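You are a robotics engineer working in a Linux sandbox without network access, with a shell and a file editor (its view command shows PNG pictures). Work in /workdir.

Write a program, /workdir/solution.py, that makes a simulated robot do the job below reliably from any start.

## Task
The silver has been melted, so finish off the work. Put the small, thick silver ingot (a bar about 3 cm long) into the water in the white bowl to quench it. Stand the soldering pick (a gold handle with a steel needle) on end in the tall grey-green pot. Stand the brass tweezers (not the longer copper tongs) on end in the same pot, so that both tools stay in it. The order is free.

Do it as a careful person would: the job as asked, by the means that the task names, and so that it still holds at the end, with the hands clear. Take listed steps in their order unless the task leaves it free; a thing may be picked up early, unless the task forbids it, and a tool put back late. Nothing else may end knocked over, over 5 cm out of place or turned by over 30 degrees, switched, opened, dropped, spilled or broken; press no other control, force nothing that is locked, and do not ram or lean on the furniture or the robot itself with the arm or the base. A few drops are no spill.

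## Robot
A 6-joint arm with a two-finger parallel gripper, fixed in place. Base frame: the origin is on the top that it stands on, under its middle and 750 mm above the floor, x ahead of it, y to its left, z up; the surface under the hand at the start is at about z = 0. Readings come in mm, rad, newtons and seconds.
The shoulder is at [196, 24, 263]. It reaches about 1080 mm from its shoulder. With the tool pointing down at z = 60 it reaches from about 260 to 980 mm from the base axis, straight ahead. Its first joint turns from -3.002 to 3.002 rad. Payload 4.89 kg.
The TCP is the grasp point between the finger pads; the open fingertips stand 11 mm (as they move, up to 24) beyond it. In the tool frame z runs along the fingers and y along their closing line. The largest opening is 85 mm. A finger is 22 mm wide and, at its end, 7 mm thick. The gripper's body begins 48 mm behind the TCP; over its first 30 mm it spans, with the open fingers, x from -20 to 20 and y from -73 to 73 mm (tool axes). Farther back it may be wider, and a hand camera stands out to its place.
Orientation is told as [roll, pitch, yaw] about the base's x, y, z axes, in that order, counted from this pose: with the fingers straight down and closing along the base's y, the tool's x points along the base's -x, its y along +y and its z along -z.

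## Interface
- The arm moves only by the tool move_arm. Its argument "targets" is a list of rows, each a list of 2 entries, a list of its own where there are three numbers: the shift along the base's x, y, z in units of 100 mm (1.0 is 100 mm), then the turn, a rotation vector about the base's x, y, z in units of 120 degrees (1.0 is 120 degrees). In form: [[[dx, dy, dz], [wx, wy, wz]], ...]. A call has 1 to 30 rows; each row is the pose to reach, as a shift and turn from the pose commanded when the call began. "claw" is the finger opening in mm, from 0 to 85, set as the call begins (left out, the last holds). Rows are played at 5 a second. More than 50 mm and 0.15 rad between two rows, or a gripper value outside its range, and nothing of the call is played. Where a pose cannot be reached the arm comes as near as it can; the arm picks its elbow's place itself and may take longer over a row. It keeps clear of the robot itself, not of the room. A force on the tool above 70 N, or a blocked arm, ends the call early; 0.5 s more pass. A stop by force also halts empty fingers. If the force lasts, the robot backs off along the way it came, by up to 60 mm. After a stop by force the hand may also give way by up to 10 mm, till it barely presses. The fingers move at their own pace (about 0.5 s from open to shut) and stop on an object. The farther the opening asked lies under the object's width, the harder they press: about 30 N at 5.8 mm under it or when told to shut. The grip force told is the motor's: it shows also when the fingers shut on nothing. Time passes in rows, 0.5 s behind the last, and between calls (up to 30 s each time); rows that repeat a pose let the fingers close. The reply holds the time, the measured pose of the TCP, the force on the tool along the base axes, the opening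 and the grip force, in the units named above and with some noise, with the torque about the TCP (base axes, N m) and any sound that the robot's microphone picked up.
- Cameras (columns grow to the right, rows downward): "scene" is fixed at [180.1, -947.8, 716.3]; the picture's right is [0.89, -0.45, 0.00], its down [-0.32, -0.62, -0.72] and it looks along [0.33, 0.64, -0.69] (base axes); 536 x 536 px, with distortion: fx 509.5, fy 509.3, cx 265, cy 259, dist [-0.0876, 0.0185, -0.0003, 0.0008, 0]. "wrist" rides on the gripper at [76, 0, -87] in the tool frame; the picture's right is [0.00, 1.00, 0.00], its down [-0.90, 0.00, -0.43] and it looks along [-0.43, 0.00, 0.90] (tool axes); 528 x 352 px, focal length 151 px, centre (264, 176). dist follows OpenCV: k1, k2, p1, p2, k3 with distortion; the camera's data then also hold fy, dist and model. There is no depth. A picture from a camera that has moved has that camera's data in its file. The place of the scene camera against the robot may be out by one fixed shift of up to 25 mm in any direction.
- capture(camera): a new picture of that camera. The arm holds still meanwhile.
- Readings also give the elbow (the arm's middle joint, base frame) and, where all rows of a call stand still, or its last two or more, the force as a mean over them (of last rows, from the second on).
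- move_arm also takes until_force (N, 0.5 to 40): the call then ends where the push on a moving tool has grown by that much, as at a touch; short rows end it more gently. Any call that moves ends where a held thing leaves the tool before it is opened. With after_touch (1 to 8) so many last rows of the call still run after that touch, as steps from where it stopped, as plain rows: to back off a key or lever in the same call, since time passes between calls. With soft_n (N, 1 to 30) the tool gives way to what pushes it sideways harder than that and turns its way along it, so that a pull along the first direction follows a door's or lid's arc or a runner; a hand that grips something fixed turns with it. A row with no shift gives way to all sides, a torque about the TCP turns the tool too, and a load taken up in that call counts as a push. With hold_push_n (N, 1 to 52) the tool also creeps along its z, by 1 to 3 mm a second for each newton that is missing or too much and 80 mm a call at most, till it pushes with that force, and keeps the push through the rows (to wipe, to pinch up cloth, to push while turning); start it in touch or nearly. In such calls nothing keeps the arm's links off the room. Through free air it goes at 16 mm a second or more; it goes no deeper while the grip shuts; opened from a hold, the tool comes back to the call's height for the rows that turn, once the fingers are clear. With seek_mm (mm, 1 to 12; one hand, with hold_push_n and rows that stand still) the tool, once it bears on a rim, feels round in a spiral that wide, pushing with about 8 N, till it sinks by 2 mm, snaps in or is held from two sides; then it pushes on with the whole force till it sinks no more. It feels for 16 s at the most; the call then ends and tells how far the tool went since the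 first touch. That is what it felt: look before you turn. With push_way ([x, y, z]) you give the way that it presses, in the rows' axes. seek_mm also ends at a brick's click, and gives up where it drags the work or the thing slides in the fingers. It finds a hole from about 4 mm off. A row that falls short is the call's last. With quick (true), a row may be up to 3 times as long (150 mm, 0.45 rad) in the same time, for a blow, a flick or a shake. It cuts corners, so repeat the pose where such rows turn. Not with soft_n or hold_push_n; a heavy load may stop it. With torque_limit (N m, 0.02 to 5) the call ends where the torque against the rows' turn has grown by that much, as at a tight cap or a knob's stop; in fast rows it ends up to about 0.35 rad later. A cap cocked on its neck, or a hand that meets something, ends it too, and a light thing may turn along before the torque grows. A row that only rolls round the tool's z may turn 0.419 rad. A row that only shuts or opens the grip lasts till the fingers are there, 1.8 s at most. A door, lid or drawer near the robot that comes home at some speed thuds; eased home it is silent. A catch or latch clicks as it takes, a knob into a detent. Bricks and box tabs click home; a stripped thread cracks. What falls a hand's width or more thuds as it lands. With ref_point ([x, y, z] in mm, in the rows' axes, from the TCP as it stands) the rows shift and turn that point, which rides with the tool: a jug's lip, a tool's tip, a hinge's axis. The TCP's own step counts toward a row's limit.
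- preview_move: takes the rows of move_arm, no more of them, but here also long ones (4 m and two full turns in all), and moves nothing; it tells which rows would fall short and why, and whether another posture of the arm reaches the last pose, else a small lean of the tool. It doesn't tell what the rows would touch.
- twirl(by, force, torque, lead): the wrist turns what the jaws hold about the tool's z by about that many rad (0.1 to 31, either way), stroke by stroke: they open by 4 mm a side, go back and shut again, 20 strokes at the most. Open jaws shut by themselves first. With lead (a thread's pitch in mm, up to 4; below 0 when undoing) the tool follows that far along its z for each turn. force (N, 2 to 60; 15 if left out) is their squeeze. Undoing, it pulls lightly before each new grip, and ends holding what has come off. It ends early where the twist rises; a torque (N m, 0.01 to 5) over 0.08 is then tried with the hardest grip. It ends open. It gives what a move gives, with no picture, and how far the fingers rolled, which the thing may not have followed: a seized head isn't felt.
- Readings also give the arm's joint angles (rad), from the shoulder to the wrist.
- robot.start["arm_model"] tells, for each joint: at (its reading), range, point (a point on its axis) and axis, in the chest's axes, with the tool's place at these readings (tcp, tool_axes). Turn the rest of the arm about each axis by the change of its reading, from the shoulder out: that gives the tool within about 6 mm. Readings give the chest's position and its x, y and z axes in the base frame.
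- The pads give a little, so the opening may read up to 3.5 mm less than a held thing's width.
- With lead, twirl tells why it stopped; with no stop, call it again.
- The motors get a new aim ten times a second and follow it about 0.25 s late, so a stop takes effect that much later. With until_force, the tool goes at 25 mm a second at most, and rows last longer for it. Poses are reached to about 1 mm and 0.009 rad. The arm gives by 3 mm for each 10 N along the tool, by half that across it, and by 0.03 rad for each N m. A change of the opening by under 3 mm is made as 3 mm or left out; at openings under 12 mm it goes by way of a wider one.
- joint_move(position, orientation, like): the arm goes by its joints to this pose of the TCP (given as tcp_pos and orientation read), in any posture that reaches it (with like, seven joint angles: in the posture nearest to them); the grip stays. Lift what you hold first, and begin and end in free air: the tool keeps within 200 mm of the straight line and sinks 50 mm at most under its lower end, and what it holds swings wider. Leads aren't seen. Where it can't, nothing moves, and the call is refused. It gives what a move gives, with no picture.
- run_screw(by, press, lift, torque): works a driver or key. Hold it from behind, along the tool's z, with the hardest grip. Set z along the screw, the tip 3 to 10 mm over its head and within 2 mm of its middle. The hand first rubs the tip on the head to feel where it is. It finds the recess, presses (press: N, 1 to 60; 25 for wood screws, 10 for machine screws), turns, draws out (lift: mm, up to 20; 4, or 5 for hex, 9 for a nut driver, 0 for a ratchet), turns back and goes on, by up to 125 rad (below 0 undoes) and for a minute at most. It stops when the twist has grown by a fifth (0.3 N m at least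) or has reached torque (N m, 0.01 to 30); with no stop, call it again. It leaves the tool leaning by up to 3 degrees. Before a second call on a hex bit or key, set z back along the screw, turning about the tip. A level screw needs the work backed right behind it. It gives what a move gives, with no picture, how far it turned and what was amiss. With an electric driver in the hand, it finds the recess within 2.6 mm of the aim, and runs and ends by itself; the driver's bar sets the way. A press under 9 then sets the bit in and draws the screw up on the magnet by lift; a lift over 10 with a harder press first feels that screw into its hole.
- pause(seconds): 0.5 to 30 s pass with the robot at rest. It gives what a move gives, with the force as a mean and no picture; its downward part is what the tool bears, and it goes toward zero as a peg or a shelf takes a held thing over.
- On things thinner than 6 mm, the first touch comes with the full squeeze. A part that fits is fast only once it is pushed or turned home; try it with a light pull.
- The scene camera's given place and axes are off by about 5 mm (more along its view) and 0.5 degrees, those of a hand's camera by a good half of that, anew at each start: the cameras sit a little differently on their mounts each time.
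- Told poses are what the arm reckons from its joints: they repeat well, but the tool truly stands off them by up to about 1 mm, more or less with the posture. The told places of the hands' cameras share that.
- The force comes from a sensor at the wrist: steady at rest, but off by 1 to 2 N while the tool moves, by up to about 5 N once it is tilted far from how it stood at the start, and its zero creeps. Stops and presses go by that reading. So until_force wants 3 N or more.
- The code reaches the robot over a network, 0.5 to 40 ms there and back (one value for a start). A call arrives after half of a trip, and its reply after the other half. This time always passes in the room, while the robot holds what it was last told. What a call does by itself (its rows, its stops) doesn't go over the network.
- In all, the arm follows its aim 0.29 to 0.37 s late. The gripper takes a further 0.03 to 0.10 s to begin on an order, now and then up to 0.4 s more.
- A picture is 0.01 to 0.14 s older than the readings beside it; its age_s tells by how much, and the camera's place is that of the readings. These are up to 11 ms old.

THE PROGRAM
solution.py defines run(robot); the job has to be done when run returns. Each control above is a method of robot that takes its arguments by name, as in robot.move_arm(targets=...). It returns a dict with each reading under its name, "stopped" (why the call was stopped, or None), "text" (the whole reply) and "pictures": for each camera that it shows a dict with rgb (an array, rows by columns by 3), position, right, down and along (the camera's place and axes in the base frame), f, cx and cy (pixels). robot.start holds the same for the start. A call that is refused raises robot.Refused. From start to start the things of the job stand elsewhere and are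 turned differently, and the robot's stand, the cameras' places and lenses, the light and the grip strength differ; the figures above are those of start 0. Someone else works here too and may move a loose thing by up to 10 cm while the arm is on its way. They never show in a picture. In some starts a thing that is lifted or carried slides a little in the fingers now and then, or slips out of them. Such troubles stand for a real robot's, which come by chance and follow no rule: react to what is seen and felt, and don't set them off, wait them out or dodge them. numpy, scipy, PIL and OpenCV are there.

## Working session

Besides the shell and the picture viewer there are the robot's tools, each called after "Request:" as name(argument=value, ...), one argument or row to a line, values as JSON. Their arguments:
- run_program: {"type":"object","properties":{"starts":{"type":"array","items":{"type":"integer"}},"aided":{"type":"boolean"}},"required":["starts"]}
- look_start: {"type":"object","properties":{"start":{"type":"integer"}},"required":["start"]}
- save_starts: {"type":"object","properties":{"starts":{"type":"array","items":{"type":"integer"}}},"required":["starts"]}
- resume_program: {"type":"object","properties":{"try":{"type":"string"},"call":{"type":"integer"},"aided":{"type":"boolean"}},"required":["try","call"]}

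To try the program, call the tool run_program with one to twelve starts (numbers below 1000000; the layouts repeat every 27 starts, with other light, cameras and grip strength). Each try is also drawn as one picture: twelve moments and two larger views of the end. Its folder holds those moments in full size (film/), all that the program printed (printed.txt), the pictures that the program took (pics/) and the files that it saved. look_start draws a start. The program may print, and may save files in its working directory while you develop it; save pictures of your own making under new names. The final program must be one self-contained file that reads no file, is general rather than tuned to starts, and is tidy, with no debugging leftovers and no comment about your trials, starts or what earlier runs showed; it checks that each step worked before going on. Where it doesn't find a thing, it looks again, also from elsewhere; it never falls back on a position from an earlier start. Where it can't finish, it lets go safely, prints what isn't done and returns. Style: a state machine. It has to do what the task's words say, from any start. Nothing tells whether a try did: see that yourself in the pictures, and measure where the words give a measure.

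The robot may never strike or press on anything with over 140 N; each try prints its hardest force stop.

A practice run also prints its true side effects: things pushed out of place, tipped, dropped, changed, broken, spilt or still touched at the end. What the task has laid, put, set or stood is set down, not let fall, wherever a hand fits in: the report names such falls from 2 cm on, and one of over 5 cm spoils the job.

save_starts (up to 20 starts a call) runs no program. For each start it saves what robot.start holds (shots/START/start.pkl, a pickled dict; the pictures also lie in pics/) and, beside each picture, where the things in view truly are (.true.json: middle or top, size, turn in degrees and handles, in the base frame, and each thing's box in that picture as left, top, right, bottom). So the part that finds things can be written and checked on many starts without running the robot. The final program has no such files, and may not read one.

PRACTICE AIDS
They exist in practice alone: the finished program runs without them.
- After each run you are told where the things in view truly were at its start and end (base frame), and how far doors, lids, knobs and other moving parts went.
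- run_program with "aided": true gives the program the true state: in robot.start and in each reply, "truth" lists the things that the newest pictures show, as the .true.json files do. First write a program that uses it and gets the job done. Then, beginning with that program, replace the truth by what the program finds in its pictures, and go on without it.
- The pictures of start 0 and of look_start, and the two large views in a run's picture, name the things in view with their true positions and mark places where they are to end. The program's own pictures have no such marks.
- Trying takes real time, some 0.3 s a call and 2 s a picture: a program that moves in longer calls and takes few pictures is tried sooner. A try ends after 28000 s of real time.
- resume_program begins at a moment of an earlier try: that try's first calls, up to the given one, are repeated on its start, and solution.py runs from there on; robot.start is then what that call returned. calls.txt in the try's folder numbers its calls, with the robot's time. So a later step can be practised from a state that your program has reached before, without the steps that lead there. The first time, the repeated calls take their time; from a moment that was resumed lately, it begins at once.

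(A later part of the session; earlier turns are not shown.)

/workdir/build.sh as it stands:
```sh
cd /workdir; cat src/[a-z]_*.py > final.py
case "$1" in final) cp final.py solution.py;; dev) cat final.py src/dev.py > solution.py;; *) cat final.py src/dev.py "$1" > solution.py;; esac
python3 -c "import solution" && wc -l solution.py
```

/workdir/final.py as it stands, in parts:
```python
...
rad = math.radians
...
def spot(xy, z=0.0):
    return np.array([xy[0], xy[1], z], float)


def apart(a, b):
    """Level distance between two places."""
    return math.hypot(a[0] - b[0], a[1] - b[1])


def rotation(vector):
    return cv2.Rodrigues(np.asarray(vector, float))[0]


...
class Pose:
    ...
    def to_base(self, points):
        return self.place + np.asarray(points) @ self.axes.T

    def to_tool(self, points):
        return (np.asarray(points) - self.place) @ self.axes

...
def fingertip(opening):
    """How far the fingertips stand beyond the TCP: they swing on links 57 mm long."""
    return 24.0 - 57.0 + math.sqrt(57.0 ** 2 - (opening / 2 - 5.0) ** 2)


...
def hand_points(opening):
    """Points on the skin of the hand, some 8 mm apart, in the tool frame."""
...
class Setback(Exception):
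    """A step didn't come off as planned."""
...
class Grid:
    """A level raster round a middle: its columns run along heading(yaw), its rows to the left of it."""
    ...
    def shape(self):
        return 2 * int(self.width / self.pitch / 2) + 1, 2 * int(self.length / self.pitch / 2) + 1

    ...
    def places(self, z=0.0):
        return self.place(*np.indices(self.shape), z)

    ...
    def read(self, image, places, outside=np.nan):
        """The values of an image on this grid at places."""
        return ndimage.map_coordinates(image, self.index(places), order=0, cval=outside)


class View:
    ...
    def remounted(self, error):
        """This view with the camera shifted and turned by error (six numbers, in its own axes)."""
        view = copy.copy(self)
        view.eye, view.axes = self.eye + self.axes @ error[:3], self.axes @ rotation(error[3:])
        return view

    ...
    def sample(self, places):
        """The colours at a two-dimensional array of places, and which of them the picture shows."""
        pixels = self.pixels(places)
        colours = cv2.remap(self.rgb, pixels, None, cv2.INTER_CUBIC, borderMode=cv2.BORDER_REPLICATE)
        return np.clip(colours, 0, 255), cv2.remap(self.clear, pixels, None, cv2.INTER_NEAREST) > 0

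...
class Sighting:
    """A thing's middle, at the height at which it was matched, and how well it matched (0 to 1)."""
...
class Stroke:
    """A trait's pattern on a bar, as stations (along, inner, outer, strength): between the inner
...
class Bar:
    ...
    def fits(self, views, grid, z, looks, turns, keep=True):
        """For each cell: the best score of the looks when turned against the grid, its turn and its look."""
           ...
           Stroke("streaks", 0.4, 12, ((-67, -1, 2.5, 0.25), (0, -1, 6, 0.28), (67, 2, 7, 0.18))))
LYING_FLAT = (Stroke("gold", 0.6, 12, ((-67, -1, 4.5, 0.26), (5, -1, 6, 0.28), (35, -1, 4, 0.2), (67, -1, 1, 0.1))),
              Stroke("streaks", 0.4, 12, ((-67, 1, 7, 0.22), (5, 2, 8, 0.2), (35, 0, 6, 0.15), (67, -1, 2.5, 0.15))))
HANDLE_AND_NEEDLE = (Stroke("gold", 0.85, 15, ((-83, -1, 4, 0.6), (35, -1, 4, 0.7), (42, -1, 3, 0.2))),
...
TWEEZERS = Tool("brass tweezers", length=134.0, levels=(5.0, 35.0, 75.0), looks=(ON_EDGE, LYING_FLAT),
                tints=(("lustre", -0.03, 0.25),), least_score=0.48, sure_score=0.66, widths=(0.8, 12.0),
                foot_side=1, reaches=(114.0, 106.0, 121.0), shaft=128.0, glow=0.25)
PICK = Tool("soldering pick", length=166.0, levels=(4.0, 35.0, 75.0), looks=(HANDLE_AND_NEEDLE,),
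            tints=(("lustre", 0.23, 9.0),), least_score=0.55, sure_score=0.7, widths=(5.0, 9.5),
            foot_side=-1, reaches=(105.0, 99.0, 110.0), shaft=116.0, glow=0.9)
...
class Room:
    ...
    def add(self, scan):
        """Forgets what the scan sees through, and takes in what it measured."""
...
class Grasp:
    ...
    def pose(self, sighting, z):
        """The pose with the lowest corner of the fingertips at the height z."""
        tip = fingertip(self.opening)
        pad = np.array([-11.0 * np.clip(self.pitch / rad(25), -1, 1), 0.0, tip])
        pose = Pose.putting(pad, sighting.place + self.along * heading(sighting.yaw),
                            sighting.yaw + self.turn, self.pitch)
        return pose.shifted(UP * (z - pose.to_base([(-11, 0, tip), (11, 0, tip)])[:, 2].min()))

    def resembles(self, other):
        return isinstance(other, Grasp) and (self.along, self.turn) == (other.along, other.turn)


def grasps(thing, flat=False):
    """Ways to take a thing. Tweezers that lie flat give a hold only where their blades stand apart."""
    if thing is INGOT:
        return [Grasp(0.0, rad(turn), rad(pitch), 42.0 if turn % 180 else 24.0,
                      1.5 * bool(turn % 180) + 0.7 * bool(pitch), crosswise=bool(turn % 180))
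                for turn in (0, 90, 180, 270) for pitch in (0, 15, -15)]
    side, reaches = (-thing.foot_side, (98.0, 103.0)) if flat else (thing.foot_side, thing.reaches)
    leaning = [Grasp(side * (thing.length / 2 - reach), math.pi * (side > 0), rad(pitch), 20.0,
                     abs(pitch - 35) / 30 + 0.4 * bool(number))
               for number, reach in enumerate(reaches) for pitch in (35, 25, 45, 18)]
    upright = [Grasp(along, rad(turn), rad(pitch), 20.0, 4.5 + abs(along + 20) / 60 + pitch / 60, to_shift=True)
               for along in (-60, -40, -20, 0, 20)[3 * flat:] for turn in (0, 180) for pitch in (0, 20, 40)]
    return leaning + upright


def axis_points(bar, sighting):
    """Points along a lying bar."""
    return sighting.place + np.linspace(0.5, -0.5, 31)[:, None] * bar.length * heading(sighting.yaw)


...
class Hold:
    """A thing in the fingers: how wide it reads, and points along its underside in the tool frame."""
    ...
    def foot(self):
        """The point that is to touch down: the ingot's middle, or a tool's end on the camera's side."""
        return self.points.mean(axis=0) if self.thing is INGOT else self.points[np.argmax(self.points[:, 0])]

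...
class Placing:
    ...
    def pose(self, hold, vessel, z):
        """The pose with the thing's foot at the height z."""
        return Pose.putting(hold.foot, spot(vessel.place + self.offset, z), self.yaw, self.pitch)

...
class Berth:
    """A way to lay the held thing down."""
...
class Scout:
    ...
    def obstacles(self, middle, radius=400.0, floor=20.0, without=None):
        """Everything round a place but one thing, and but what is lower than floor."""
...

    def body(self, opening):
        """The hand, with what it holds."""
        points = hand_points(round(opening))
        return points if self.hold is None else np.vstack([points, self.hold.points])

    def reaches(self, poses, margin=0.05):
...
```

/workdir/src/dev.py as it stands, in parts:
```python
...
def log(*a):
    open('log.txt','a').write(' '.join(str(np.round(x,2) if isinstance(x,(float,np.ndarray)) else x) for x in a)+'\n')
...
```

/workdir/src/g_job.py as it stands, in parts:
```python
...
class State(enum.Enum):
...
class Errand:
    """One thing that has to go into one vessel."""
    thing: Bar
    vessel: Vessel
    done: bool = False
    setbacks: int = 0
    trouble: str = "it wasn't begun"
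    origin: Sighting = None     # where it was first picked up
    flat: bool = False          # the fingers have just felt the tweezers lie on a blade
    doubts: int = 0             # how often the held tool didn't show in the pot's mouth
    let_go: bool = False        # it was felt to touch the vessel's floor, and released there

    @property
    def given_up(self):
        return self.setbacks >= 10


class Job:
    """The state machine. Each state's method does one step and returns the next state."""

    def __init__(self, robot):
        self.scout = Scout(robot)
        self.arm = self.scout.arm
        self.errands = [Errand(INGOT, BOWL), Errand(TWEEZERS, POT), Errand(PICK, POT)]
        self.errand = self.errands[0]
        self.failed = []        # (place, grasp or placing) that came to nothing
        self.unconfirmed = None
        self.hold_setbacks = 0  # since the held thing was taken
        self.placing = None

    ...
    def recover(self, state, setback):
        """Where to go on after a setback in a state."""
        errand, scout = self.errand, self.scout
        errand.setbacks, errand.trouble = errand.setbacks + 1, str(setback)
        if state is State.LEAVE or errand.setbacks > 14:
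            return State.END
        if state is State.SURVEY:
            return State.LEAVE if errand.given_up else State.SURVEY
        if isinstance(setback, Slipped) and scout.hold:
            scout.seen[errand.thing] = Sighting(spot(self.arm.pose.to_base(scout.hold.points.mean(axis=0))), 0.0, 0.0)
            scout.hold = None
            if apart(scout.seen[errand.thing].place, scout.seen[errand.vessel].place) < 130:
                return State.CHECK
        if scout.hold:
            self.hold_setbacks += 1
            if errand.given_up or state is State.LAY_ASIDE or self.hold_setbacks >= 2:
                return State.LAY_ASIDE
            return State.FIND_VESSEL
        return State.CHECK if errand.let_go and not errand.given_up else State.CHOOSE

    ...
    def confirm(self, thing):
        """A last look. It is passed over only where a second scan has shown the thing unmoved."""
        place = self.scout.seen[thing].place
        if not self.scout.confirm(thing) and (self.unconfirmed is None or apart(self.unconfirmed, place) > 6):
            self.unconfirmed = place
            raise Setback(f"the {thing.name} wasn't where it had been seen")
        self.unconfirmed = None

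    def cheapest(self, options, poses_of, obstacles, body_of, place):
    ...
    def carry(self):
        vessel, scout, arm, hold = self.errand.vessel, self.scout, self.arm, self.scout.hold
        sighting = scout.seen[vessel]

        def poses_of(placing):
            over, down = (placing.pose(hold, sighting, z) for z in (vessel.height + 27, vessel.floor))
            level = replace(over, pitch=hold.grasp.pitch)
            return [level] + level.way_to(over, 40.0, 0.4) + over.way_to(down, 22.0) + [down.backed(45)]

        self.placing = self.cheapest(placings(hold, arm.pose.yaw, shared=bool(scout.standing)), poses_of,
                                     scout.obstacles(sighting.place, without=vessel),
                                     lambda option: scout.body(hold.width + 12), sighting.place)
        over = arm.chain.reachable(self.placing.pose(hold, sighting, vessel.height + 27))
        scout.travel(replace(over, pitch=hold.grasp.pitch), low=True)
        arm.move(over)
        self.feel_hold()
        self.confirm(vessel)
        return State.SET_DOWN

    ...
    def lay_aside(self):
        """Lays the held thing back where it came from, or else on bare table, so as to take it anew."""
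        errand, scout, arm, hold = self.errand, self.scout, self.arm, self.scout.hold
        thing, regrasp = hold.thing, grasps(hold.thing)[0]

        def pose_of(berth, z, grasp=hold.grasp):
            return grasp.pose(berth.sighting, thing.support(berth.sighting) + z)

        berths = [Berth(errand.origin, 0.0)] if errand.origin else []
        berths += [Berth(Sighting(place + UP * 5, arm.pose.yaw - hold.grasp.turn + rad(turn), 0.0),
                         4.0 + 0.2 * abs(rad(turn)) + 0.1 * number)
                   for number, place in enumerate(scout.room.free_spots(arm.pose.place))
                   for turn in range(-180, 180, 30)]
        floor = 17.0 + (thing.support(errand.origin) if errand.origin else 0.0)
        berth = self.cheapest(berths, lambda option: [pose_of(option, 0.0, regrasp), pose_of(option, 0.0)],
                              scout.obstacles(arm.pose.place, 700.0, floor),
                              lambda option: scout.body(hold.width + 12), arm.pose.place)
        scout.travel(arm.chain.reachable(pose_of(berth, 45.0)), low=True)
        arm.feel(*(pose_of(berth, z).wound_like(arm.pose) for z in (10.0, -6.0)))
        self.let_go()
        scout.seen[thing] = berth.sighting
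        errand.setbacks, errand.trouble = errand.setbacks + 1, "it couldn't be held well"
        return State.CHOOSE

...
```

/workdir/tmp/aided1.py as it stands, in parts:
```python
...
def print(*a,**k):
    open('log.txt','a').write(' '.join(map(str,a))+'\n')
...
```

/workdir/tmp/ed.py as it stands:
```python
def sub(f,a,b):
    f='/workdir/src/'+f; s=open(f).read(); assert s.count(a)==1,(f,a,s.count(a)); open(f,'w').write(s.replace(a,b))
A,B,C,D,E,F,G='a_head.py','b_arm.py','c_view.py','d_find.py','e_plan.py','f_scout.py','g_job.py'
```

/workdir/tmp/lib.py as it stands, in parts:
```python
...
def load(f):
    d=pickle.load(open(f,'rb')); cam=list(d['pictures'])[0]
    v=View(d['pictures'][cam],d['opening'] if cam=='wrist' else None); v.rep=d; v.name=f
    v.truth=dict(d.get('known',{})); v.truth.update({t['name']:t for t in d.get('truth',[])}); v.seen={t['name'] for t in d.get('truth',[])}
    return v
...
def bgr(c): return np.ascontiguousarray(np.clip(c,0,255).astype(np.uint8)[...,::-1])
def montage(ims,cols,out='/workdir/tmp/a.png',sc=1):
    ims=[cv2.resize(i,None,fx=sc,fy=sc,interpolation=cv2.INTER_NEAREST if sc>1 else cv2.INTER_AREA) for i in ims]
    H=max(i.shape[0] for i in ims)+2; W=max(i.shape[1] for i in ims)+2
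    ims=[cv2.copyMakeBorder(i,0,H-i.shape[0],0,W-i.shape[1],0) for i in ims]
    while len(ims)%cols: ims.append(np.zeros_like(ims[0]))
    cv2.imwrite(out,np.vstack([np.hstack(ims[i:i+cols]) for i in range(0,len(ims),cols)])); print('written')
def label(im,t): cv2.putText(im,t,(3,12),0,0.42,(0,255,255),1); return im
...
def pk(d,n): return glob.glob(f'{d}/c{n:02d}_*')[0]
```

```bash
cd /workdir && cat > tmp/show.sh <<'EOF'
grep -v "^   preview\|mount\|^SURVEY" $1/log.txt | sed 's/   */ /g; s/stopped in row/row/; s/the force on the tool changed by as much as was aske/touch/; s/brass //g; s/soldering //g; s/grey-green //g; s/ \[\] / /' | cut -c1-${4:-140} | sed -n "${2:-1},${3:-60}p"
EOF
bash tmp/show.sh runs/018_start100 4 52; echo ======; bash tmp/show.sh runs/018_start105 4 34
```

```text
 found tweezers [ 380.96 -512.83 5. ] 0.71 err al -3.4 ac 0.7 z 0 turn 179.2
TAKE tweezers call 54 t 78.7 pic 18
 plan {'along': -47.0, 'turn': 180, 'pitch': 25, 'cost': 0.3} clear 19
 confirm False [ 380.96 -512.83 5. ] 0.71 err al -3.4 ac 0.7 z 0 turn 179.2
!! SETBACK TAKE the tweezers wasn't where it had been seen -> CHOOSE
FIND_THING tweezers call 61 t 89.5 pic 19
 found tweezers [ 370.01 -502.89 5. ] 0.69 err al 11.4 ac 1.1 z 0 turn -0.8
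TAKE tweezers call 71 t 99.1 pic 22
 plan {'along': -47.0, 'turn': 180, 'pitch': 35, 'cost': 0.0} clear 30
 confirm True [ 376.46 -507.32 5. ] 0.72 err al 3.7 ac -0.2 z 0 turn -1.5
 stop 80 115.4 row 6: touch [412.6, -543.7, 26.3] F [-0.3, -0.7, 0.2] op 20.0
 grip 0.0 -> 2.2 34.4 [ 412.6 -543.7 27.2]
!! SETBACK (rolled flat)
!! SETBACK CARRY rolled -> CHOOSE
FIND_THING pick call 86 t 126.4 pic 23
 moved tweezers [379.0, -510.0, 5.0] -> [367.0, -527.0, 5.0] 133.0 90
 found pick [ 424.63 -517.31 4. ] 0.86 err al -2.1 ac -0.3 z 0 turn -0.3
TAKE pick call 96 t 137.3 pic 26
 plan {'along': 22.0, 'turn': 0, 'pitch': 35, 'cost': 0.0} clear 30
 confirm True [ 423.64 -517.27 4. ] 0.75 err al -1.4 ac 0.4 z 0 turn -0.3
 stop 106 157.0 row 6: touch [405.7, -497.4, 26.2] F [1.4, 1.2, 1.9] op 20.0
 grip 0.0 -> 7.8 39.9 [ 405.6 -497.6 27.4]
!! SETBACK (false hold) 18
CARRY pick call 109 t 161.3 pic 27
 plan {'yaw': -287, 'pitch': -61, 'offset': [-2.1, -6.7, 0.0], 'cost': 0.2} clear 25
 inhand [-5. 0. 4.] tilt 96 exp 78 op 7.8
 confirm True [ 550.68 -364.32 85. ] 0.73 err al 1.4 ac -3.3 z 42
SET_DOWN pick call 117 t 176.5 pic 28
 stop 119 179.8 row 5: touch [548.6, -374.0, 189.9] F [-0.8, -1.5, -0.8] op 7.8
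!! SETBACK SET_DOWN the pick didn't come down on the floor of the pot -> FIND_VESSEL
FIND_VESSEL pick call 120 t 181.1 pic 28
 inhand [-6. 1. 5.] tilt 31 exp 9 op 7.8
 inhand [-7. -0. 5.] tilt 31 exp 9 op 7.8
 inhand [-6. -1. 4.] tilt 31 exp 9 op 7.8
 found pot [ 552.18 -363.32 85. ] 0.8 err al 0.4 ac -1.8 z 42
CARRY pick call 130 t 195.6 pic 31
 plan {'yaw': -277, 'pitch': -61, 'offset': [10.1, -8.2, 0.0], 'cost': 0.4} clear 23
 inhand [-7. -0. 5.] tilt 104 exp 78 op 7.8
 moved butane blowtorch [659.0, -365.0, 72.0] -> [659.0, -352.0, 72.0] -16.0 0
 confirm True [ 550.68 -364.82 85. ] 0.74 err al 1.9 ac -3.3 z 42
SET_DOWN pick call 137 t 210.8 pic 32
 inhand [-7. -0. 5.] tilt 104 exp 78 op 7.8
 mouth False
LAY_ASIDE pick call 141 t 216.0 pic 33
 plan {'cost': 0.0} [ 423.64 -517.27 4. ] clear 30
 stop 148 232.9 row 7: touch [405.6, -498.1, 27.4] F [0.9, 1.3, 2.0] op 7.8
 foot at [ 477.15 -577.06 35.61]
 grip 20.0 -> 20.4 0.0 [ 405.6 -498.3 28.3]
FIND_THING tweezers call 150 t 235.9 pic 33
======
FIND_THING pick call 34 t 52.3 pic 12
 found pick [ 323.23 -517.11 4. ] 0.81 err al -1.0 ac 0.6 z 0 turn -0.3
TAKE pick call 44 t 68.9 pic 15
 plan {'along': 22.0, 'turn': 0, 'pitch': 25, 'cost': 0.3} clear 21
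 confirm True [ 322.24 -517.07 4. ] 0.82 err al -0.3 ac 1.3 z 0 turn 0.4
 stop 53 83.0 row 7: touch [306.3, -501.0, 26.5] F [-0.4, 0.4, -0.4] op 20.1
 grip 0.0 -> 7.7 29.4 [ 306.2 -501. 27.3]
!! SETBACK (false hold) 22
CARRY pick call 56 t 87.2 pic 16
 plan {'yaw': -302, 'pitch': -75, 'offset': [-3.7, -6.0, 0.0], 'cost': 0.3} clear 30
 inhand [-4. 0. 5.] tilt 100 exp 78 op 7.7
 confirm True [ 508.99 -456.66 85. ] 0.53 err al 0.6 ac 4.4 z 42
SET_DOWN pick call 63 t 102.2 pic 17
 inhand [-4. 1. 5.] tilt 100 exp 78 op 7.7
 mouth False
LAY_ASIDE pick call 67 t 107.4 pic 18
 plan {'cost': 4.3} [ 604. -512. 5.] clear 30
 stop 74 117.8 row 7: touch [623.4, -501.1, 27.9] F [1.6, 0.1, -0.5] op 7.7
 foot at [ 535.47 -548.89 41.17]
 grip 20.0 -> 19.6 0.0 [ 623.5 -501.2 28.9]
FIND_THING pick call 76 t 120.5 pic 18
 moved pick [517.0, -443.0, 154.0] -> [604.0, -513.0, 4.0] 30.0 0
 moved brush pot [510.0, -461.0, 43.0] -> [516.0, -509.0, 29.0] 31.0 90
 found pick [ 604. -512. 4.] 0.81 err al 0.5 ac 0.9 z 0 turn -0.7
TAKE pick call 86 t 129.7 pic 21
 plan {'along': 22.0, 'turn': 0, 'pitch': 35, 'cost': 0.0} clear 30
 confirm True [ 603.05 -511.73 4. ] 0.59 err al -0.2 ac 1.6 z 0 turn -0.0
 stop 95 143.3 row 7: touch [625.9, -498.6, 26.0] F [2.3, 2.2, 0.2] op 19.6
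 grip 0.0 -> 7.7 30.4 [ 626. -498.6 26.9]
CARRY pick call 98 t 147.7 pic 22
 plan {'yaw': 0, 'pitch': -43, 'offset': [-7.0, 0.0, 0.0], 'cost': 0.1} clear 24
```

```bash
cd /workdir && bash tmp/show.sh runs/018_start102 1 200 | grep -v "^ inhand\|^FIND\|^ grip 20" | sed -n 8,62p | cut -c1-120; echo ======; bash tmp/show.sh runs/018_start104 1 200 | grep -v "^ inhand\|^FIND\|^ grip 20" | sed -n 3,62p | cut -c1-120
```

```text
!! SETBACK (rolled flat)
!! SETBACK CARRY rolled -> CHOOSE
 moved tweezers [279.0, -510.0, 5.0] -> [284.0, -512.0, 5.0] 142.0 90
 found tweezers [ 283.48 -510.63 5. ] 0.76 err al 1.3 ac -0.8 z 0 turn -0.8
TAKE tweezers call 69 t 97.7 pic 19
 plan {'along': -47.0, 'turn': 180, 'pitch': 35, 'cost': 0.0} clear 30
 confirm True [ 285.55 -511.4 5. ] 0.73 err al -0.9 ac -1.4 z 0 turn -0.1
 stop 78 111.8 row 3: touch [326.6, -544.6, 32.6] F [-1.0, 1.2, 0.5] op 19.5
 grip 0.0 -> 0.0 34.2 [ 326.6 -543.3 33.8]
!! SETBACK TAKE the fingers didn't shut on the tweezers -> CHOOSE
 found pick [ 325.38 -516.21 4. ] 0.84 err al -1.8 ac -1.6 z 0 turn -0.3
TAKE pick call 91 t 128.0 pic 23
 plan {'along': 22.0, 'turn': 0, 'pitch': 35, 'cost': 0.0} clear 7
 confirm True [ 323.88 -516.64 4. ] 0.86 err al -1.1 ac -0.2 z 0 turn 0.4
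 stop 101 146.2 row 6: touch [305.7, -497.5, 26.0] F [1.3, -0.6, 1.2] op 20.4
 grip 0.0 -> 7.6 41.4 [ 305.6 -497.5 27.1]
!! SETBACK (false hold) 10
CARRY pick call 104 t 150.6 pic 24
 plan {'yaw': -272, 'pitch': -53, 'offset': [-0.2, -7.0, 0.0], 'cost': 0.2} clear 17
 confirm True [ 466.05 -397.88 85. ] 0.75 err al 1.2 ac -3.0 z 42
SET_DOWN pick call 111 t 166.2 pic 25
 stop 113 169.4 row 5: touch [465.2, -406.2, 193.5] F [-0.7, 0.4, 2.5] op 7.6
!! SETBACK SET_DOWN the pick didn't come down on the floor of the pot -> FIND_VESSEL
 found pot [ 465.55 -400.38 85. ] 0.79 err al 1.5 ac -0.5 z 42
CARRY pick call 124 t 184.9 pic 28
 plan {'yaw': -277, 'pitch': -53, 'offset': [10.1, -8.3, 0.0], 'cost': 0.5} clear 21
 moved butane blowtorch [559.0, -365.0, 72.0] -> [558.0, -350.0, 72.0] -28.0 0
 confirm True [ 466.55 -397.38 85. ] 0.78 err al 0.8 ac -3.6 z 42
SET_DOWN pick call 135 t 201.2 pic 29
 mouth False
LAY_ASIDE pick call 139 t 206.4 pic 30
 plan {'cost': 0.0} [ 323.88 -516.64 4. ] clear 5
 stop 146 223.9 row 7: touch [305.5, -497.4, 27.1] F [1.1, -0.4, 0.2] op 7.6
 foot at [ 380.32 -576.56 22.39]
 moved pick [479.0, -380.0, 153.0] -> [324.0, -517.0, 4.0] 133.0 0
 found tweezers [ 283.72 -511.1 5. ] 0.73 err al 0.8 ac -0.5 z 0 turn -0.8
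TAKE tweezers call 168 t 251.8 pic 36
 plan {'along': 20, 'turn': 0, 'pitch': 0, 'cost': 5.2, 'to_shift': True} clear 9
 confirm True [ 285.35 -512.42 5. ] 0.67 err al -1.3 ac -0.5 z 0 turn -1.5
 stop 179 266.2 row 6: touch [270.1, -499.9, 24.0] F [0.4, 1.3, -0.3] op 20.4
 grip 0.0 -> 9.2 42.0 [ 270. -500. 25.]
TAKE tweezers call 182 t 270.6 pic 37
 plan {'along': 31.0, 'turn': 0, 'pitch': 35, 'cost': 0.0} clear 11
 confirm True [ 284.81 -511.97 5. ] 0.61 err al 0.2 ac 0.1 z 0 turn -1.2
 stop 191 281.9 row 6: touch [258.2, -489.7, 26.0] F [0.8, -0.4, 0.6] op 19.9
 grip 0.0 -> 8.8 41.4 [ 258.1 -489.5 26.8]
CARRY tweezers call 194 t 286.1 pic 38
 plan {'yaw': -266, 'pitch': -43, 'offset': [11.5, -6.1, 0.0], 'cost': 0.4} clear 21
 confirm True [ 466.05 -397.88 85. ] 0.78 err al 1.2 ac -3.0 z 42
SET_DOWN tweezers call 203 t 301.6 pic 39
 mouth True
 stop 208 310.8 row 11: the force on the tool changed by as much as was ask [476.9, -405.1, 110.8] F [-0.6, 0.5, 1.7] op
 foot at [ 477.56 -404.75 6.52]
CHECK tweezers call 211 t 315.1 pic 40
 moved tweezers [476.0, -391.0, 134.0] -> [471.0, -387.0, 70.0] 110.0 94
======
 found pick [ 323.72 -516.73 4. ] 0.86 err al -1.0 ac -0.0 z 0 turn -0.3
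TAKE pick call 44 t 59.4 pic 15
 plan {'along': 22.0, 'turn': 0, 'pitch': 35, 'cost': 0.0} clear 30
 confirm True [ 324.19 -517.24 4. ] 0.83 err al -1.7 ac -0.0 z 0 turn -0.3
 stop 53 73.4 row 6: touch [305.9, -498.2, 26.1] F [-1.6, 0.2, 1.6] op 20.0
 grip 0.0 -> 7.6 20.6 [ 306. -497.9 27.1]
!! SETBACK (false hold) 15
CARRY pick call 56 t 77.6 pic 16
 plan {'yaw': -197, 'pitch': -58, 'offset': [6.7, -2.1, 0.0], 'cost': 0.1} clear 24
 confirm True [ 443.82 -524.75 85. ] 0.75 err al -0.5 ac -1.3 z 42
SET_DOWN pick call 62 t 84.8 pic 17
 stop 64 88.1 row 5: touch [452.8, -528.5, 192.4] F [-3.4, -2.3, -1.9] op 7.6
!! SETBACK SET_DOWN the pick didn't come down on the floor of the pot -> FIND_VESSEL
 found pot [ 445.32 -523.75 85. ] 0.79 err al 0.1 ac 0.4 z 42
CARRY pick call 74 t 97.4 pic 20
 plan {'yaw': -97, 'pitch': -58, 'offset': [0.9, 6.9, 0.0], 'cost': 0.1} clear 24
 confirm True [ 445.82 -528.25 85. ] 0.73 err al 3.1 ac -3.0 z 42
SET_DOWN pick call 81 t 104.3 pic 21
 mouth False
LAY_ASIDE pick call 85 t 109.5 pic 22
 plan {'cost': 0.0} [ 324.19 -517.24 4. ] clear 30
 stop 91 121.6 row 7: touch [305.9, -498.3, 26.8] F [-1.6, 1.1, 0.8] op 7.6
 foot at [ 378.7 -577.31 30.59]
 moved pick [443.0, -545.0, 153.0] -> [322.0, -516.0, 4.0] 134.0 0
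 moved brush pot [445.0, -524.0, 43.0] -> [445.0, -530.0, 43.0] -26.0 1
 found tweezers [ 276.62 -509.72 5. ] 0.72 err al 1.9 ac 1.5 z 0 turn -1.5
TAKE tweezers call 103 t 138.0 pic 25
 plan {'along': -47.0, 'turn': 180, 'pitch': 35, 'cost': 0.0} clear 11
 confirm True [ 277.62 -507.75 5. ] 0.74 err al 2.6 ac -0.7 z 0 turn -0.8
 stop 113 156.8 row 6: touch [314.7, -544.1, 27.1] F [-0.1, -0.8, 0.4] op 20.0
 grip 0.0 -> 2.4 15.4 [ 314.6 -544. 28.1]
!! SETBACK (rolled flat)
!! SETBACK CARRY rolled -> CHOOSE
 moved tweezers [279.0, -510.0, 5.0] -> [291.0, -500.0, 5.0] 139.0 0
 found tweezers [ 19.66 -491.33 35. ] 0.52 err al 210.5 ac 171.5 z 30 turn 59.7
TAKE tweezers call 310 t 497.1 pic 83
 plan {'along': -47.0, 'turn': 180, 'pitch': 35, 'cost': 0.0} clear 21
 confirm True [ 17.89 -492.67 35. ] 0.47 err al 210.9 ac 173.6 z 30 turn 59.0
 stop 319 518.6 row 5: touch [67.9, -476.8, 69.3] F [-2.7, -1.1, 0.1] op 19.6
 grip 0.0 -> 0.0 17.1 [ 67.8 -476.9 70.3]
!! SETBACK TAKE the fingers didn't shut on the tweezers -> CHOOSE
 found pick [ 353.82 -549.16 4. ] 0.6 err al -46.0 ac 0.1 z 0 turn -176.0
TAKE pick call 393 t 616.1 pic 105
 plan {'along': -20, 'turn': 0, 'pitch': 0, 'cost': 4.5, 'to_shift': True} clear 28
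 confirm False [ 353.82 -549.16 4. ] 0.6 err al -46.0 ac 0.1 z 0 turn -176.0
!! SETBACK TAKE the pick wasn't where it had been seen -> CHOOSE
 found pick [ 320.07 -516.71 4. ] 0.72 err al 0.8 ac 1.9 z 0 turn 1.9
TAKE pick call 439 t 678.1 pic 118
 plan {'along': 22.0, 'turn': 0, 'pitch': 35, 'cost': 0.0} clear 30
 confirm False [ 320.07 -516.71 4. ] 0.72 err al 0.8 ac 1.9 z 0 turn 1.9
!! SETBACK TAKE the pick wasn't where it had been seen -> CHOOSE
 found tweezers [ 26.99 -489.08 35. ] 0.49 err al 206.4 ac 165.0 z 30 turn 59.7
TAKE tweezers call 592 t 980.2 pic 161
 plan {'along': -39.0, 'turn': 180, 'pitch': 35, 'cost': 0.4} clear 20
 confirm True [ 18.37 -492. 35. ] 0.49 err al 211.0 ac 172.8 z 30 turn 59.0
 stop 601 1000.7 row 5: touch [59.7, -478.9, 69.3] F [-2.3, -1.4, 0.6] op 20.4
 grip 0.0 -> 0.0 15.8 [ 60. -478.9 70.1]
!! SETBACK TAKE the fingers didn't shut on the tweezers -> CHOOSE
 found tweezers [ 262.29 -475.48 5. ] 0.5 err al 37.8 ac 0.3 z 0 turn 1.8
TAKE tweezers call 747 t 1279.3 pic 204
```

```bash
cd /workdir && bash tmp/show.sh runs/018_start100 53 140 | grep -v "^FIND\|^ grip 20" | cut -c1-120 | head -48; for s in 101 103; do echo ======; bash tmp/show.sh runs/018_start$s 1 200 | grep "SETBACK\|mouth\|grip 0\|along\|moved tw\|foot at\|END" | cut -c1-100; done
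```

```text
 moved pick [564.0, -348.0, 155.0] -> [423.0, -516.0, 4.0] 134.0 0
 moved brush pot [554.0, -363.0, 43.0] -> [533.0, -419.0, 29.0] -23.0 90
 found tweezers [ 377.94 -536.83 5. ] 0.62 err al -14.7 ac -1.3 z 0 turn 179.7
TAKE tweezers call 160 t 245.3 pic 36
 plan {'along': -47.0, 'turn': 180, 'pitch': 25, 'cost': 0.3} clear 18
 confirm False [ 377.94 -536.83 5. ] 0.62 err al -14.7 ac -1.3 z 0 turn 179.7
!! SETBACK TAKE the tweezers wasn't where it had been seen -> CHOOSE
 found tweezers [ 377.7 -536.85 5. ] 0.7 err al -14.5 ac -1.1 z 0 turn 179.7
TAKE tweezers call 177 t 269.8 pic 40
 plan {'along': -47.0, 'turn': 180, 'pitch': 25, 'cost': 0.3} clear 17
 confirm False [ 377.7 -536.85 5. ] 0.7 err al -14.5 ac -1.1 z 0 turn 179.7
 stop 187 284.2 row 7: touch [345.8, -501.8, 26.7] F [0.9, 1.2, 2.9] op 20.0
 grip 0.0 -> 9.2 40.2 [ 345.8 -501.8 27.7]
TAKE tweezers call 190 t 288.9 pic 41
 plan {'along': 31.0, 'turn': 0, 'pitch': 35, 'cost': 0.0} clear 29
 confirm True [ 380.16 -537.44 5. ] 0.65 err al -16.6 ac -1.4 z 0 turn 179.3
 stop 200 305.1 row 7: touch [403.7, -564.5, 26.1] F [-0.3, -0.5, 0.5] op 20.0
 grip 0.0 -> 9.6 40.2 [ 403.6 -564.5 27.3]
CARRY tweezers call 203 t 309.6 pic 42
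 plan {'yaw': -19, 'pitch': -43, 'offset': [-6.6, 2.2, 0.0], 'cost': 0.1} clear 18
 inhand [14. -1. 9.] tilt 91 exp 78 op 9.6
 confirm False [ 550.68 -364.82 85. ] 0.74 err al -4.9 ac 56.8 z 56
!! SETBACK CARRY the pot wasn't where it had been seen -> FIND_VESSEL
 inhand [14. -1. 10.] tilt 91 exp 27 op 9.6
 inhand [14. -1. 10.] tilt 91 exp 27 op 9.6
 inhand [13. -1. 9.] tilt 91 exp 27 op 9.6
 inhand [14. -0. 9.] tilt 91 exp 27 op 9.6
 inhand [14. -1. 10.] tilt 91 exp 27 op 9.6
 inhand [14. -1. 10.] tilt 91 exp 27 op 9.6
 inhand [14. -1. 9.] tilt 91 exp 27 op 9.6
 inhand [13. -2. 9.] tilt 91 exp 27 op 9.6
 inhand [13. -1. 10.] tilt 91 exp 27 op 9.6
 inhand [14. -2. 9.] tilt 91 exp 27 op 9.6
 inhand [13. -1. 9.] tilt 91 exp 27 op 9.6
 inhand [14. -2. 10.] tilt 91 exp 27 op 9.6
 inhand [14. -1. 10.] tilt 91 exp 27 op 9.6
 inhand [13. -1. 9.] tilt 91 exp 27 op 9.6
 inhand [13. -2. 10.] tilt 91 exp 27 op 9.6
 inhand [14. -2. 10.] tilt 91 exp 27 op 9.6
 inhand [14. -2. 10.] tilt 91 exp 27 op 9.6
 inhand [13. -1. 10.] tilt 91 exp 27 op 9.6
 inhand [14. -1. 9.] tilt 90 exp 27 op 9.6
 inhand [14. -2. 10.] tilt 91 exp 27 op 9.6
 inhand [14. -2. 10.] tilt 91 exp 27 op 9.6
 inhand [13. -1. 10.] tilt 91 exp 27 op 9.6
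 inhand [14. -1. 9.] tilt 91 exp 27 op 9.6
 inhand [14. -1. 10.] tilt 91 exp 27 op 9.6
 inhand [13. -1. 10.] tilt 91 exp 27 op 9.6
======
 SETBACK none: pick first
 plan {'along': 22.0, 'turn': 0, 'pitch': 25, 'cost': 0.3} clear 5
 grip 0.0 -> 7.6 37.1 [ 257.9 -502.5 27.8]
!! SETBACK (false hold) 10
!! SETBACK SET_DOWN the pick didn't come down on the floor of the pot -> FIND_VESSEL
 mouth False
 foot at [ 487.34 -453.57 22.09]
 plan {'along': -47.0, 'turn': 180, 'pitch': 35, 'cost': 0.0} clear 27
 grip 0.0 -> 2.5 30.4 [ 266.4 -547.5 27.7]
!! SETBACK (rolled flat)
!! SETBACK CARRY rolled -> CHOOSE
 moved tweezers [229.0, -510.0, 5.0] -> [217.0, -527.0, 7.0] 139.0 6
 plan {'along': -47.0, 'turn': 180, 'pitch': 35, 'cost': 0.0} clear 30
 grip 0.0 -> 2.5 30.8 [ 255.5 -562.1 27.8]
 mouth True
 foot at [ 563.34 -449.77 6.89]
 moved tweezers [553.0, -454.0, 134.0] -> [549.0, -453.0, 64.0] 20.0 62
 plan {'along': 22.0, 'turn': 0, 'pitch': 35, 'cost': 0.0} clear 30
 grip 0.0 -> 7.6 37.5 [ 382.5 -478.9 27.5]
 mouth True
 foot at [ 564.63 -437.74 4.57]
 moved tweezers [549.0, -453.0, 64.0] -> [551.0, -457.0, 64.0] 24.0 62
END [(True, 0), (True, 2), (True, 1)] t 299.7 calls 223 pics 44 cpu 73
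======
 plan {'along': -47.0, 'turn': 180, 'pitch': 35, 'cost': 0.0} clear 30
 grip 0.0 -> 2.3 33.6 [ 318.1 -547.2 26. ]
!! SETBACK (rolled flat)
!! SETBACK CARRY rolled -> CHOOSE
 moved tweezers [279.0, -510.0, 5.0] -> [270.0, -522.0, 2.0] 132.0 90
 plan {'along': -47.0, 'turn': 180, 'pitch': 35, 'cost': 0.0} clear 30
 grip 0.0 -> 8.8 39.8 [ 305.5 -561.7 26.3]
 plan {'along': 31.0, 'turn': 0, 'pitch': 25, 'cost': 0.3} clear 20
 grip 0.0 -> 8.8 40.3 [ 249.5 -498.8 27.4]
 mouth True
 foot at [ 494.6 -513.04 4.16]
 moved tweezers [479.0, -508.0, 135.0] -> [470.0, -508.0, 68.0] 166.0 90
 plan {'along': 22.0, 'turn': 0, 'pitch': 35, 'cost': 0.0} clear 30
 grip 0.0 -> 7.5 39.5 [ 305.1 -496.7 27.2]
!! SETBACK (false hold) 14
 mouth True
 foot at [ 495.76 -497.17 2.41]
END [(True, 0), (True, 1), (True, 0)] t 232.6 calls 168 pics 35 cpu 52
```

```bash
cd /workdir && cat > tmp/t33.py <<'EOF'
exec(open('/workdir/tmp/lib.py').read())
def both(views,t):
    c=spot(t['centre'],5.); y=rad(t['yaw']); out=[]
    grid=Grid(c,y,134+2*40+40,60.,0.7); turns=np.linspace(-0.7,0.7,7)*TWEEZERS.step
    across,along=np.abs(np.indices(grid.shape)-np.array(grid.shape)[:,None,None]//2)*grid.pitch
    for d in (0,math.pi):
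      for look in TWEEZERS.looks:
        s=TWEEZERS.fits(views,grid,5.,(look,),turns+d)[0]*(across<=5)*(along<=40); i=np.unravel_index(s.argmax(),s.shape)
        out.append((s.max(),(i[1]-grid.shape[1]//2)*.7))
    return out
rows=[];crops=[]
for d in sorted(glob.glob('runs/01[0-8]_*')):
    seen=set()
    for f in sorted(glob.glob(d+'/c*take_tweezers*'),key=lambda f:int(os.path.basename(f)[1:].split('_')[0])):
        n=int(os.path.basename(f)[1:].split('_')[0]); v=load(f)
        t=v.truth.get('brass tweezers')
        if not t or 'brass tweezers' not in v.seen or 'mounting' not in v.rep or t['centre'][2]>9: continue
        key=(tuple(t['centre']))
        if key in seen or 'find_thing' not in pk(d,n-1): continue
        seen.add(key); m=v.rep['mounting']; v=v.remounted(m)
        if apart(v.eye,t['centre'])>200: continue
        sv=[load(pk(d,n-k)).remounted(m) for k in (3,2,1)]
        a,b=both(sv,t),both([v],t); flat=45<t['tilt']%180<135
        ma=max(a[0][0],a[1][0])-max(a[2][0],a[3][0]); mb=max(b[0][0],b[1][0])-max(b[2][0],b[3][0])
        rows.append((flat,ma,mb)); 
        if flat or min(ma,mb)<0.04: print(d[5:],n,'FLAT' if flat else 'edge','scan',' '.join('%.2f@%d'%x for x in a),'| close',' '.join('%.2f@%d'%x for x in b))
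        if flat:
            g=Grid(spot(t['centre'],5),rad(t['yaw']),190,36,0.45); crops+=[label(bgr(np.mean([u.sample(g.places(5.))[0] for u in sv],0)),d[9:]),bgr(v.sample(g.places(5.))[0])]
r=np.array(rows); e=r[r[:,0]==0]; print(len(e),'edge margins scan',np.percentile(e[:,1],[0,10,50]).round(2),'close',np.percentile(e[:,2],[0,10,50]).round(2))
montage(crops,2)
EOF
python3 tmp/t33.py
```

```text
012_start25 173 edge scan 0.71@4 0.62@22 0.63@0 0.70@-3 | close 0.71@2 0.55@25 0.54@0 0.62@-3
012_start26 29 edge scan 0.72@0 0.56@0 0.57@-1 0.61@-4 | close 0.57@-2 0.53@0 0.55@-2 0.54@-12
013_start1 26 edge scan 0.71@2 0.61@25 0.61@0 0.69@-3 | close 0.72@2 0.59@31 0.60@-2 0.65@-6
013_start5 26 edge scan 0.74@2 0.65@3 0.65@0 0.71@-4 | close 0.76@-2 0.60@0 0.61@-4 0.63@-8
015_start10 34 edge scan 0.68@0 0.56@31 0.49@-1 0.64@-2 | close 0.65@0 0.51@33 0.49@-2 0.56@-4
015_start11 40 edge scan 0.69@0 0.65@0 0.59@-3 0.66@-8 | close 0.72@-2 0.61@0 0.59@-6 0.66@-9
015_start12 52 FLAT scan 0.43@-1 0.63@0 0.47@-39 0.54@-28 | close 0.44@-1 0.57@0 0.35@-30 0.53@-28
015_start12 59 FLAT scan 0.51@-10 0.86@-1 0.53@-7 0.74@-30 | close 0.42@-28 0.59@-4 0.46@-39 0.52@-39
015_start7 44 FLAT scan 0.55@0 0.71@2 0.51@0 0.69@-6 | close 0.46@28 0.64@2 0.51@28 0.66@-4
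015_start7 58 FLAT scan 0.54@0 0.71@2 0.49@0 0.68@-8 | close 0.49@20 0.67@2 0.53@22 0.69@-4
017_start234567 26 edge scan 0.71@0 0.63@2 0.62@-2 0.70@-7 | close 0.72@0 0.58@35 0.61@-1 0.64@-11
017_start999999 26 edge scan 0.75@0 0.65@21 0.65@0 0.72@-3 | close 0.76@0 0.62@0 0.64@-1 0.64@-7
018_start100 18 edge scan 0.70@2 0.63@18 0.63@0 0.70@-2 | close 0.73@2 0.57@7 0.60@0 0.63@-6
018_start100 36 FLAT scan 0.53@28 0.60@28 0.54@28 0.62@-14 | close 0.52@-13 0.66@2 0.46@-14 0.62@-17
018_start101 29 edge scan 0.59@-2 0.62@0 0.52@-8 0.61@-11 | close 0.64@0 0.53@25 0.49@-4 0.58@-18
018_start102 19 FLAT scan 0.57@-2 0.75@0 0.53@-2 0.69@-14 | close 0.52@-7 0.73@0 0.49@-8 0.66@-25
018_start103 19 FLAT scan 0.60@-2 0.77@0 0.56@-17 0.73@-19 | close 0.57@-17 0.75@-1 0.51@-19 0.69@-21
018_start104 287 edge scan 0.48@39 0.48@39 0.37@37 0.41@-28 | close 0.49@17 0.46@39 0.42@5 0.51@1
46 edge margins scan [0.   0.02 0.07] close [-0.03  0.06  0.11]
written
```

View /workdir/tmp/a.png

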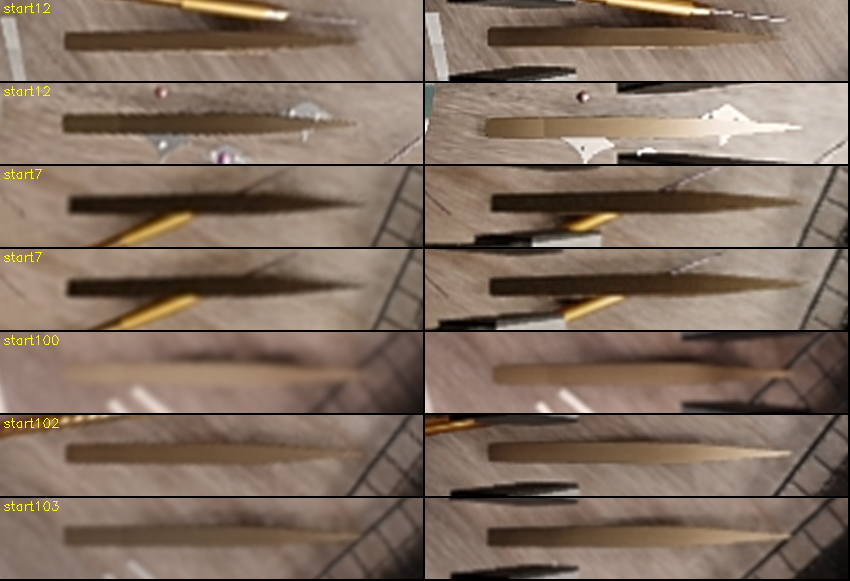

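```bash
cd /workdir && python3 - <<'EOF'
exec(open('/workdir/tmp/ed.py').read())
sub(D,'''LYING_FLAT = (Stroke("gold", 0.6,''','''LYING_FLAT = (Stroke("gold", 0.57,''')
sub(D,'''Stroke("streaks", 0.4, 12, ((-67, 1, 7, 0.22)''','''Stroke("streaks", 0.38, 12, ((-67, 1, 7, 0.22)''')
sub(E,'''        return isinstance(other, Grasp) and (self.along, self.turn) == (other.along, other.turn)
''','''        return isinstance(other, Grasp) and abs(self.along - other.along) < 18 and self.crosswise == other.crosswise
''')
sub(E,'20.0, 4.5 + abs(along + 20) / 60 + pitch / 60, to_shift','20.0, 3.5 + abs(along + 20) / 60 + pitch / 60, to_shift')
sub(E,'''    @property
    def slope(self):''','''    @property
    def sweep(self):
        """Where the thing may be if it has pivoted between the pads."""
        pads = np.array([0.0, 0.0, fingertip(self.width) - 3.0])
        return np.vstack([pads + (self.points - pads) @ rotation([0.0, rad(droop), 0.0])
                          for droop in range(-8, 37, 4)])

    @property
    def slope(self):''')
sub(F,'''    def body(self, opening):
        """The hand, with what it holds."""
        points = hand_points(round(opening))
        return points if self.hold is None else np.vstack([points, self.hold.points])
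''','''    def body(self, opening):
        """The hand, with room for what it holds."""
        points = hand_points(round(opening))
        return points if self.hold is None else np.vstack([points, self.hold.sweep])
''')
sub(E,'''    @property
    def sweep(self):''','''    @property
    def body(self):
        """The thing, and the hand as it lets it go."""
        return np.vstack([hand_points(round(self.width + 12)), self.points])

    @property
    def sweep(self):''')
sub(G,'''                                     lambda option: scout.body(hold.width + 12), sighting.place)''','''                                     lambda option: hold.body, sighting.place)''')
sub(G,'''                              scout.obstacles(arm.pose.place, 700.0, floor),
                              lambda option: scout.body(hold.width + 12), arm.pose.place)''','''                              scout.obstacles(arm.pose.place, 700.0, floor), lambda option: hold.body, arm.pose.place)''')
sub(G,'''        berths = [Berth(errand.origin, 0.0)] if errand.origin else []
''','''        cramped = errand.origin and hold.grasp.to_shift and apart(errand.origin.place, arm.pose.place) < 80
        berths = [Berth(errand.origin, 0.0)] if errand.origin and not cramped else []
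''')
sub(G,'''            return State.FIND_VESSEL
        return State.CHECK if''','''            return State.CARRY if state is State.SET_DOWN else State.FIND_VESSEL
        return State.CHECK if''')
sub(G,'''        self.unconfirmed = None
        self.hold_setbacks''','''        self.hold_setbacks''')
sub(G,'''        place = self.scout.seen[thing].place
        if not self.scout.confirm(thing) and (self.unconfirmed is None or apart(self.unconfirmed, place) > 6):
            self.unconfirmed = place
            raise Setback(f"the {thing.name} wasn't where it had been seen")
        self.unconfirmed = None
''','''        place, earlier = self.scout.seen[thing].place, self.unconfirmed.pop(thing, None)
        if not self.scout.confirm(thing) and (earlier is None or apart(earlier, place) > 6):
            self.unconfirmed[thing] = place
            raise Setback(f"the {thing.name} wasn't where it had been seen")
''')
sub(G,'''        self.hold_setbacks = 0  #''','''        self.unconfirmed = {}   # thing: where the last look didn't show it
        self.hold_setbacks = 0  #''')
EOF
python3 - <<'EOF'
exec(open('/workdir/tmp/lib.py').read())
g=grasps(PICK)[0]; s=Sighting(np.array([0,0,4.5]),0.,0.); p=g.pose(s,1.0)
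h=Hold(PICK,g,7.6,p.to_tool(axis_points(PICK,s))); w=p.to_base(h.sweep); print(h.foot.round(),np.degrees(h.slope),w[w[:,0]<-40][:,2].min(),w[w[:,0]<-40][:,2].max())
EOF
(echo "SEED=1"; cat tmp/sab2.py) > tmp/sab.py; bash build.sh tmp/sab.py
```

```text
[77.  0. 81.] 35.00000000000001 -51.88924165499061 18.131685659128166
1555 solution.py
```

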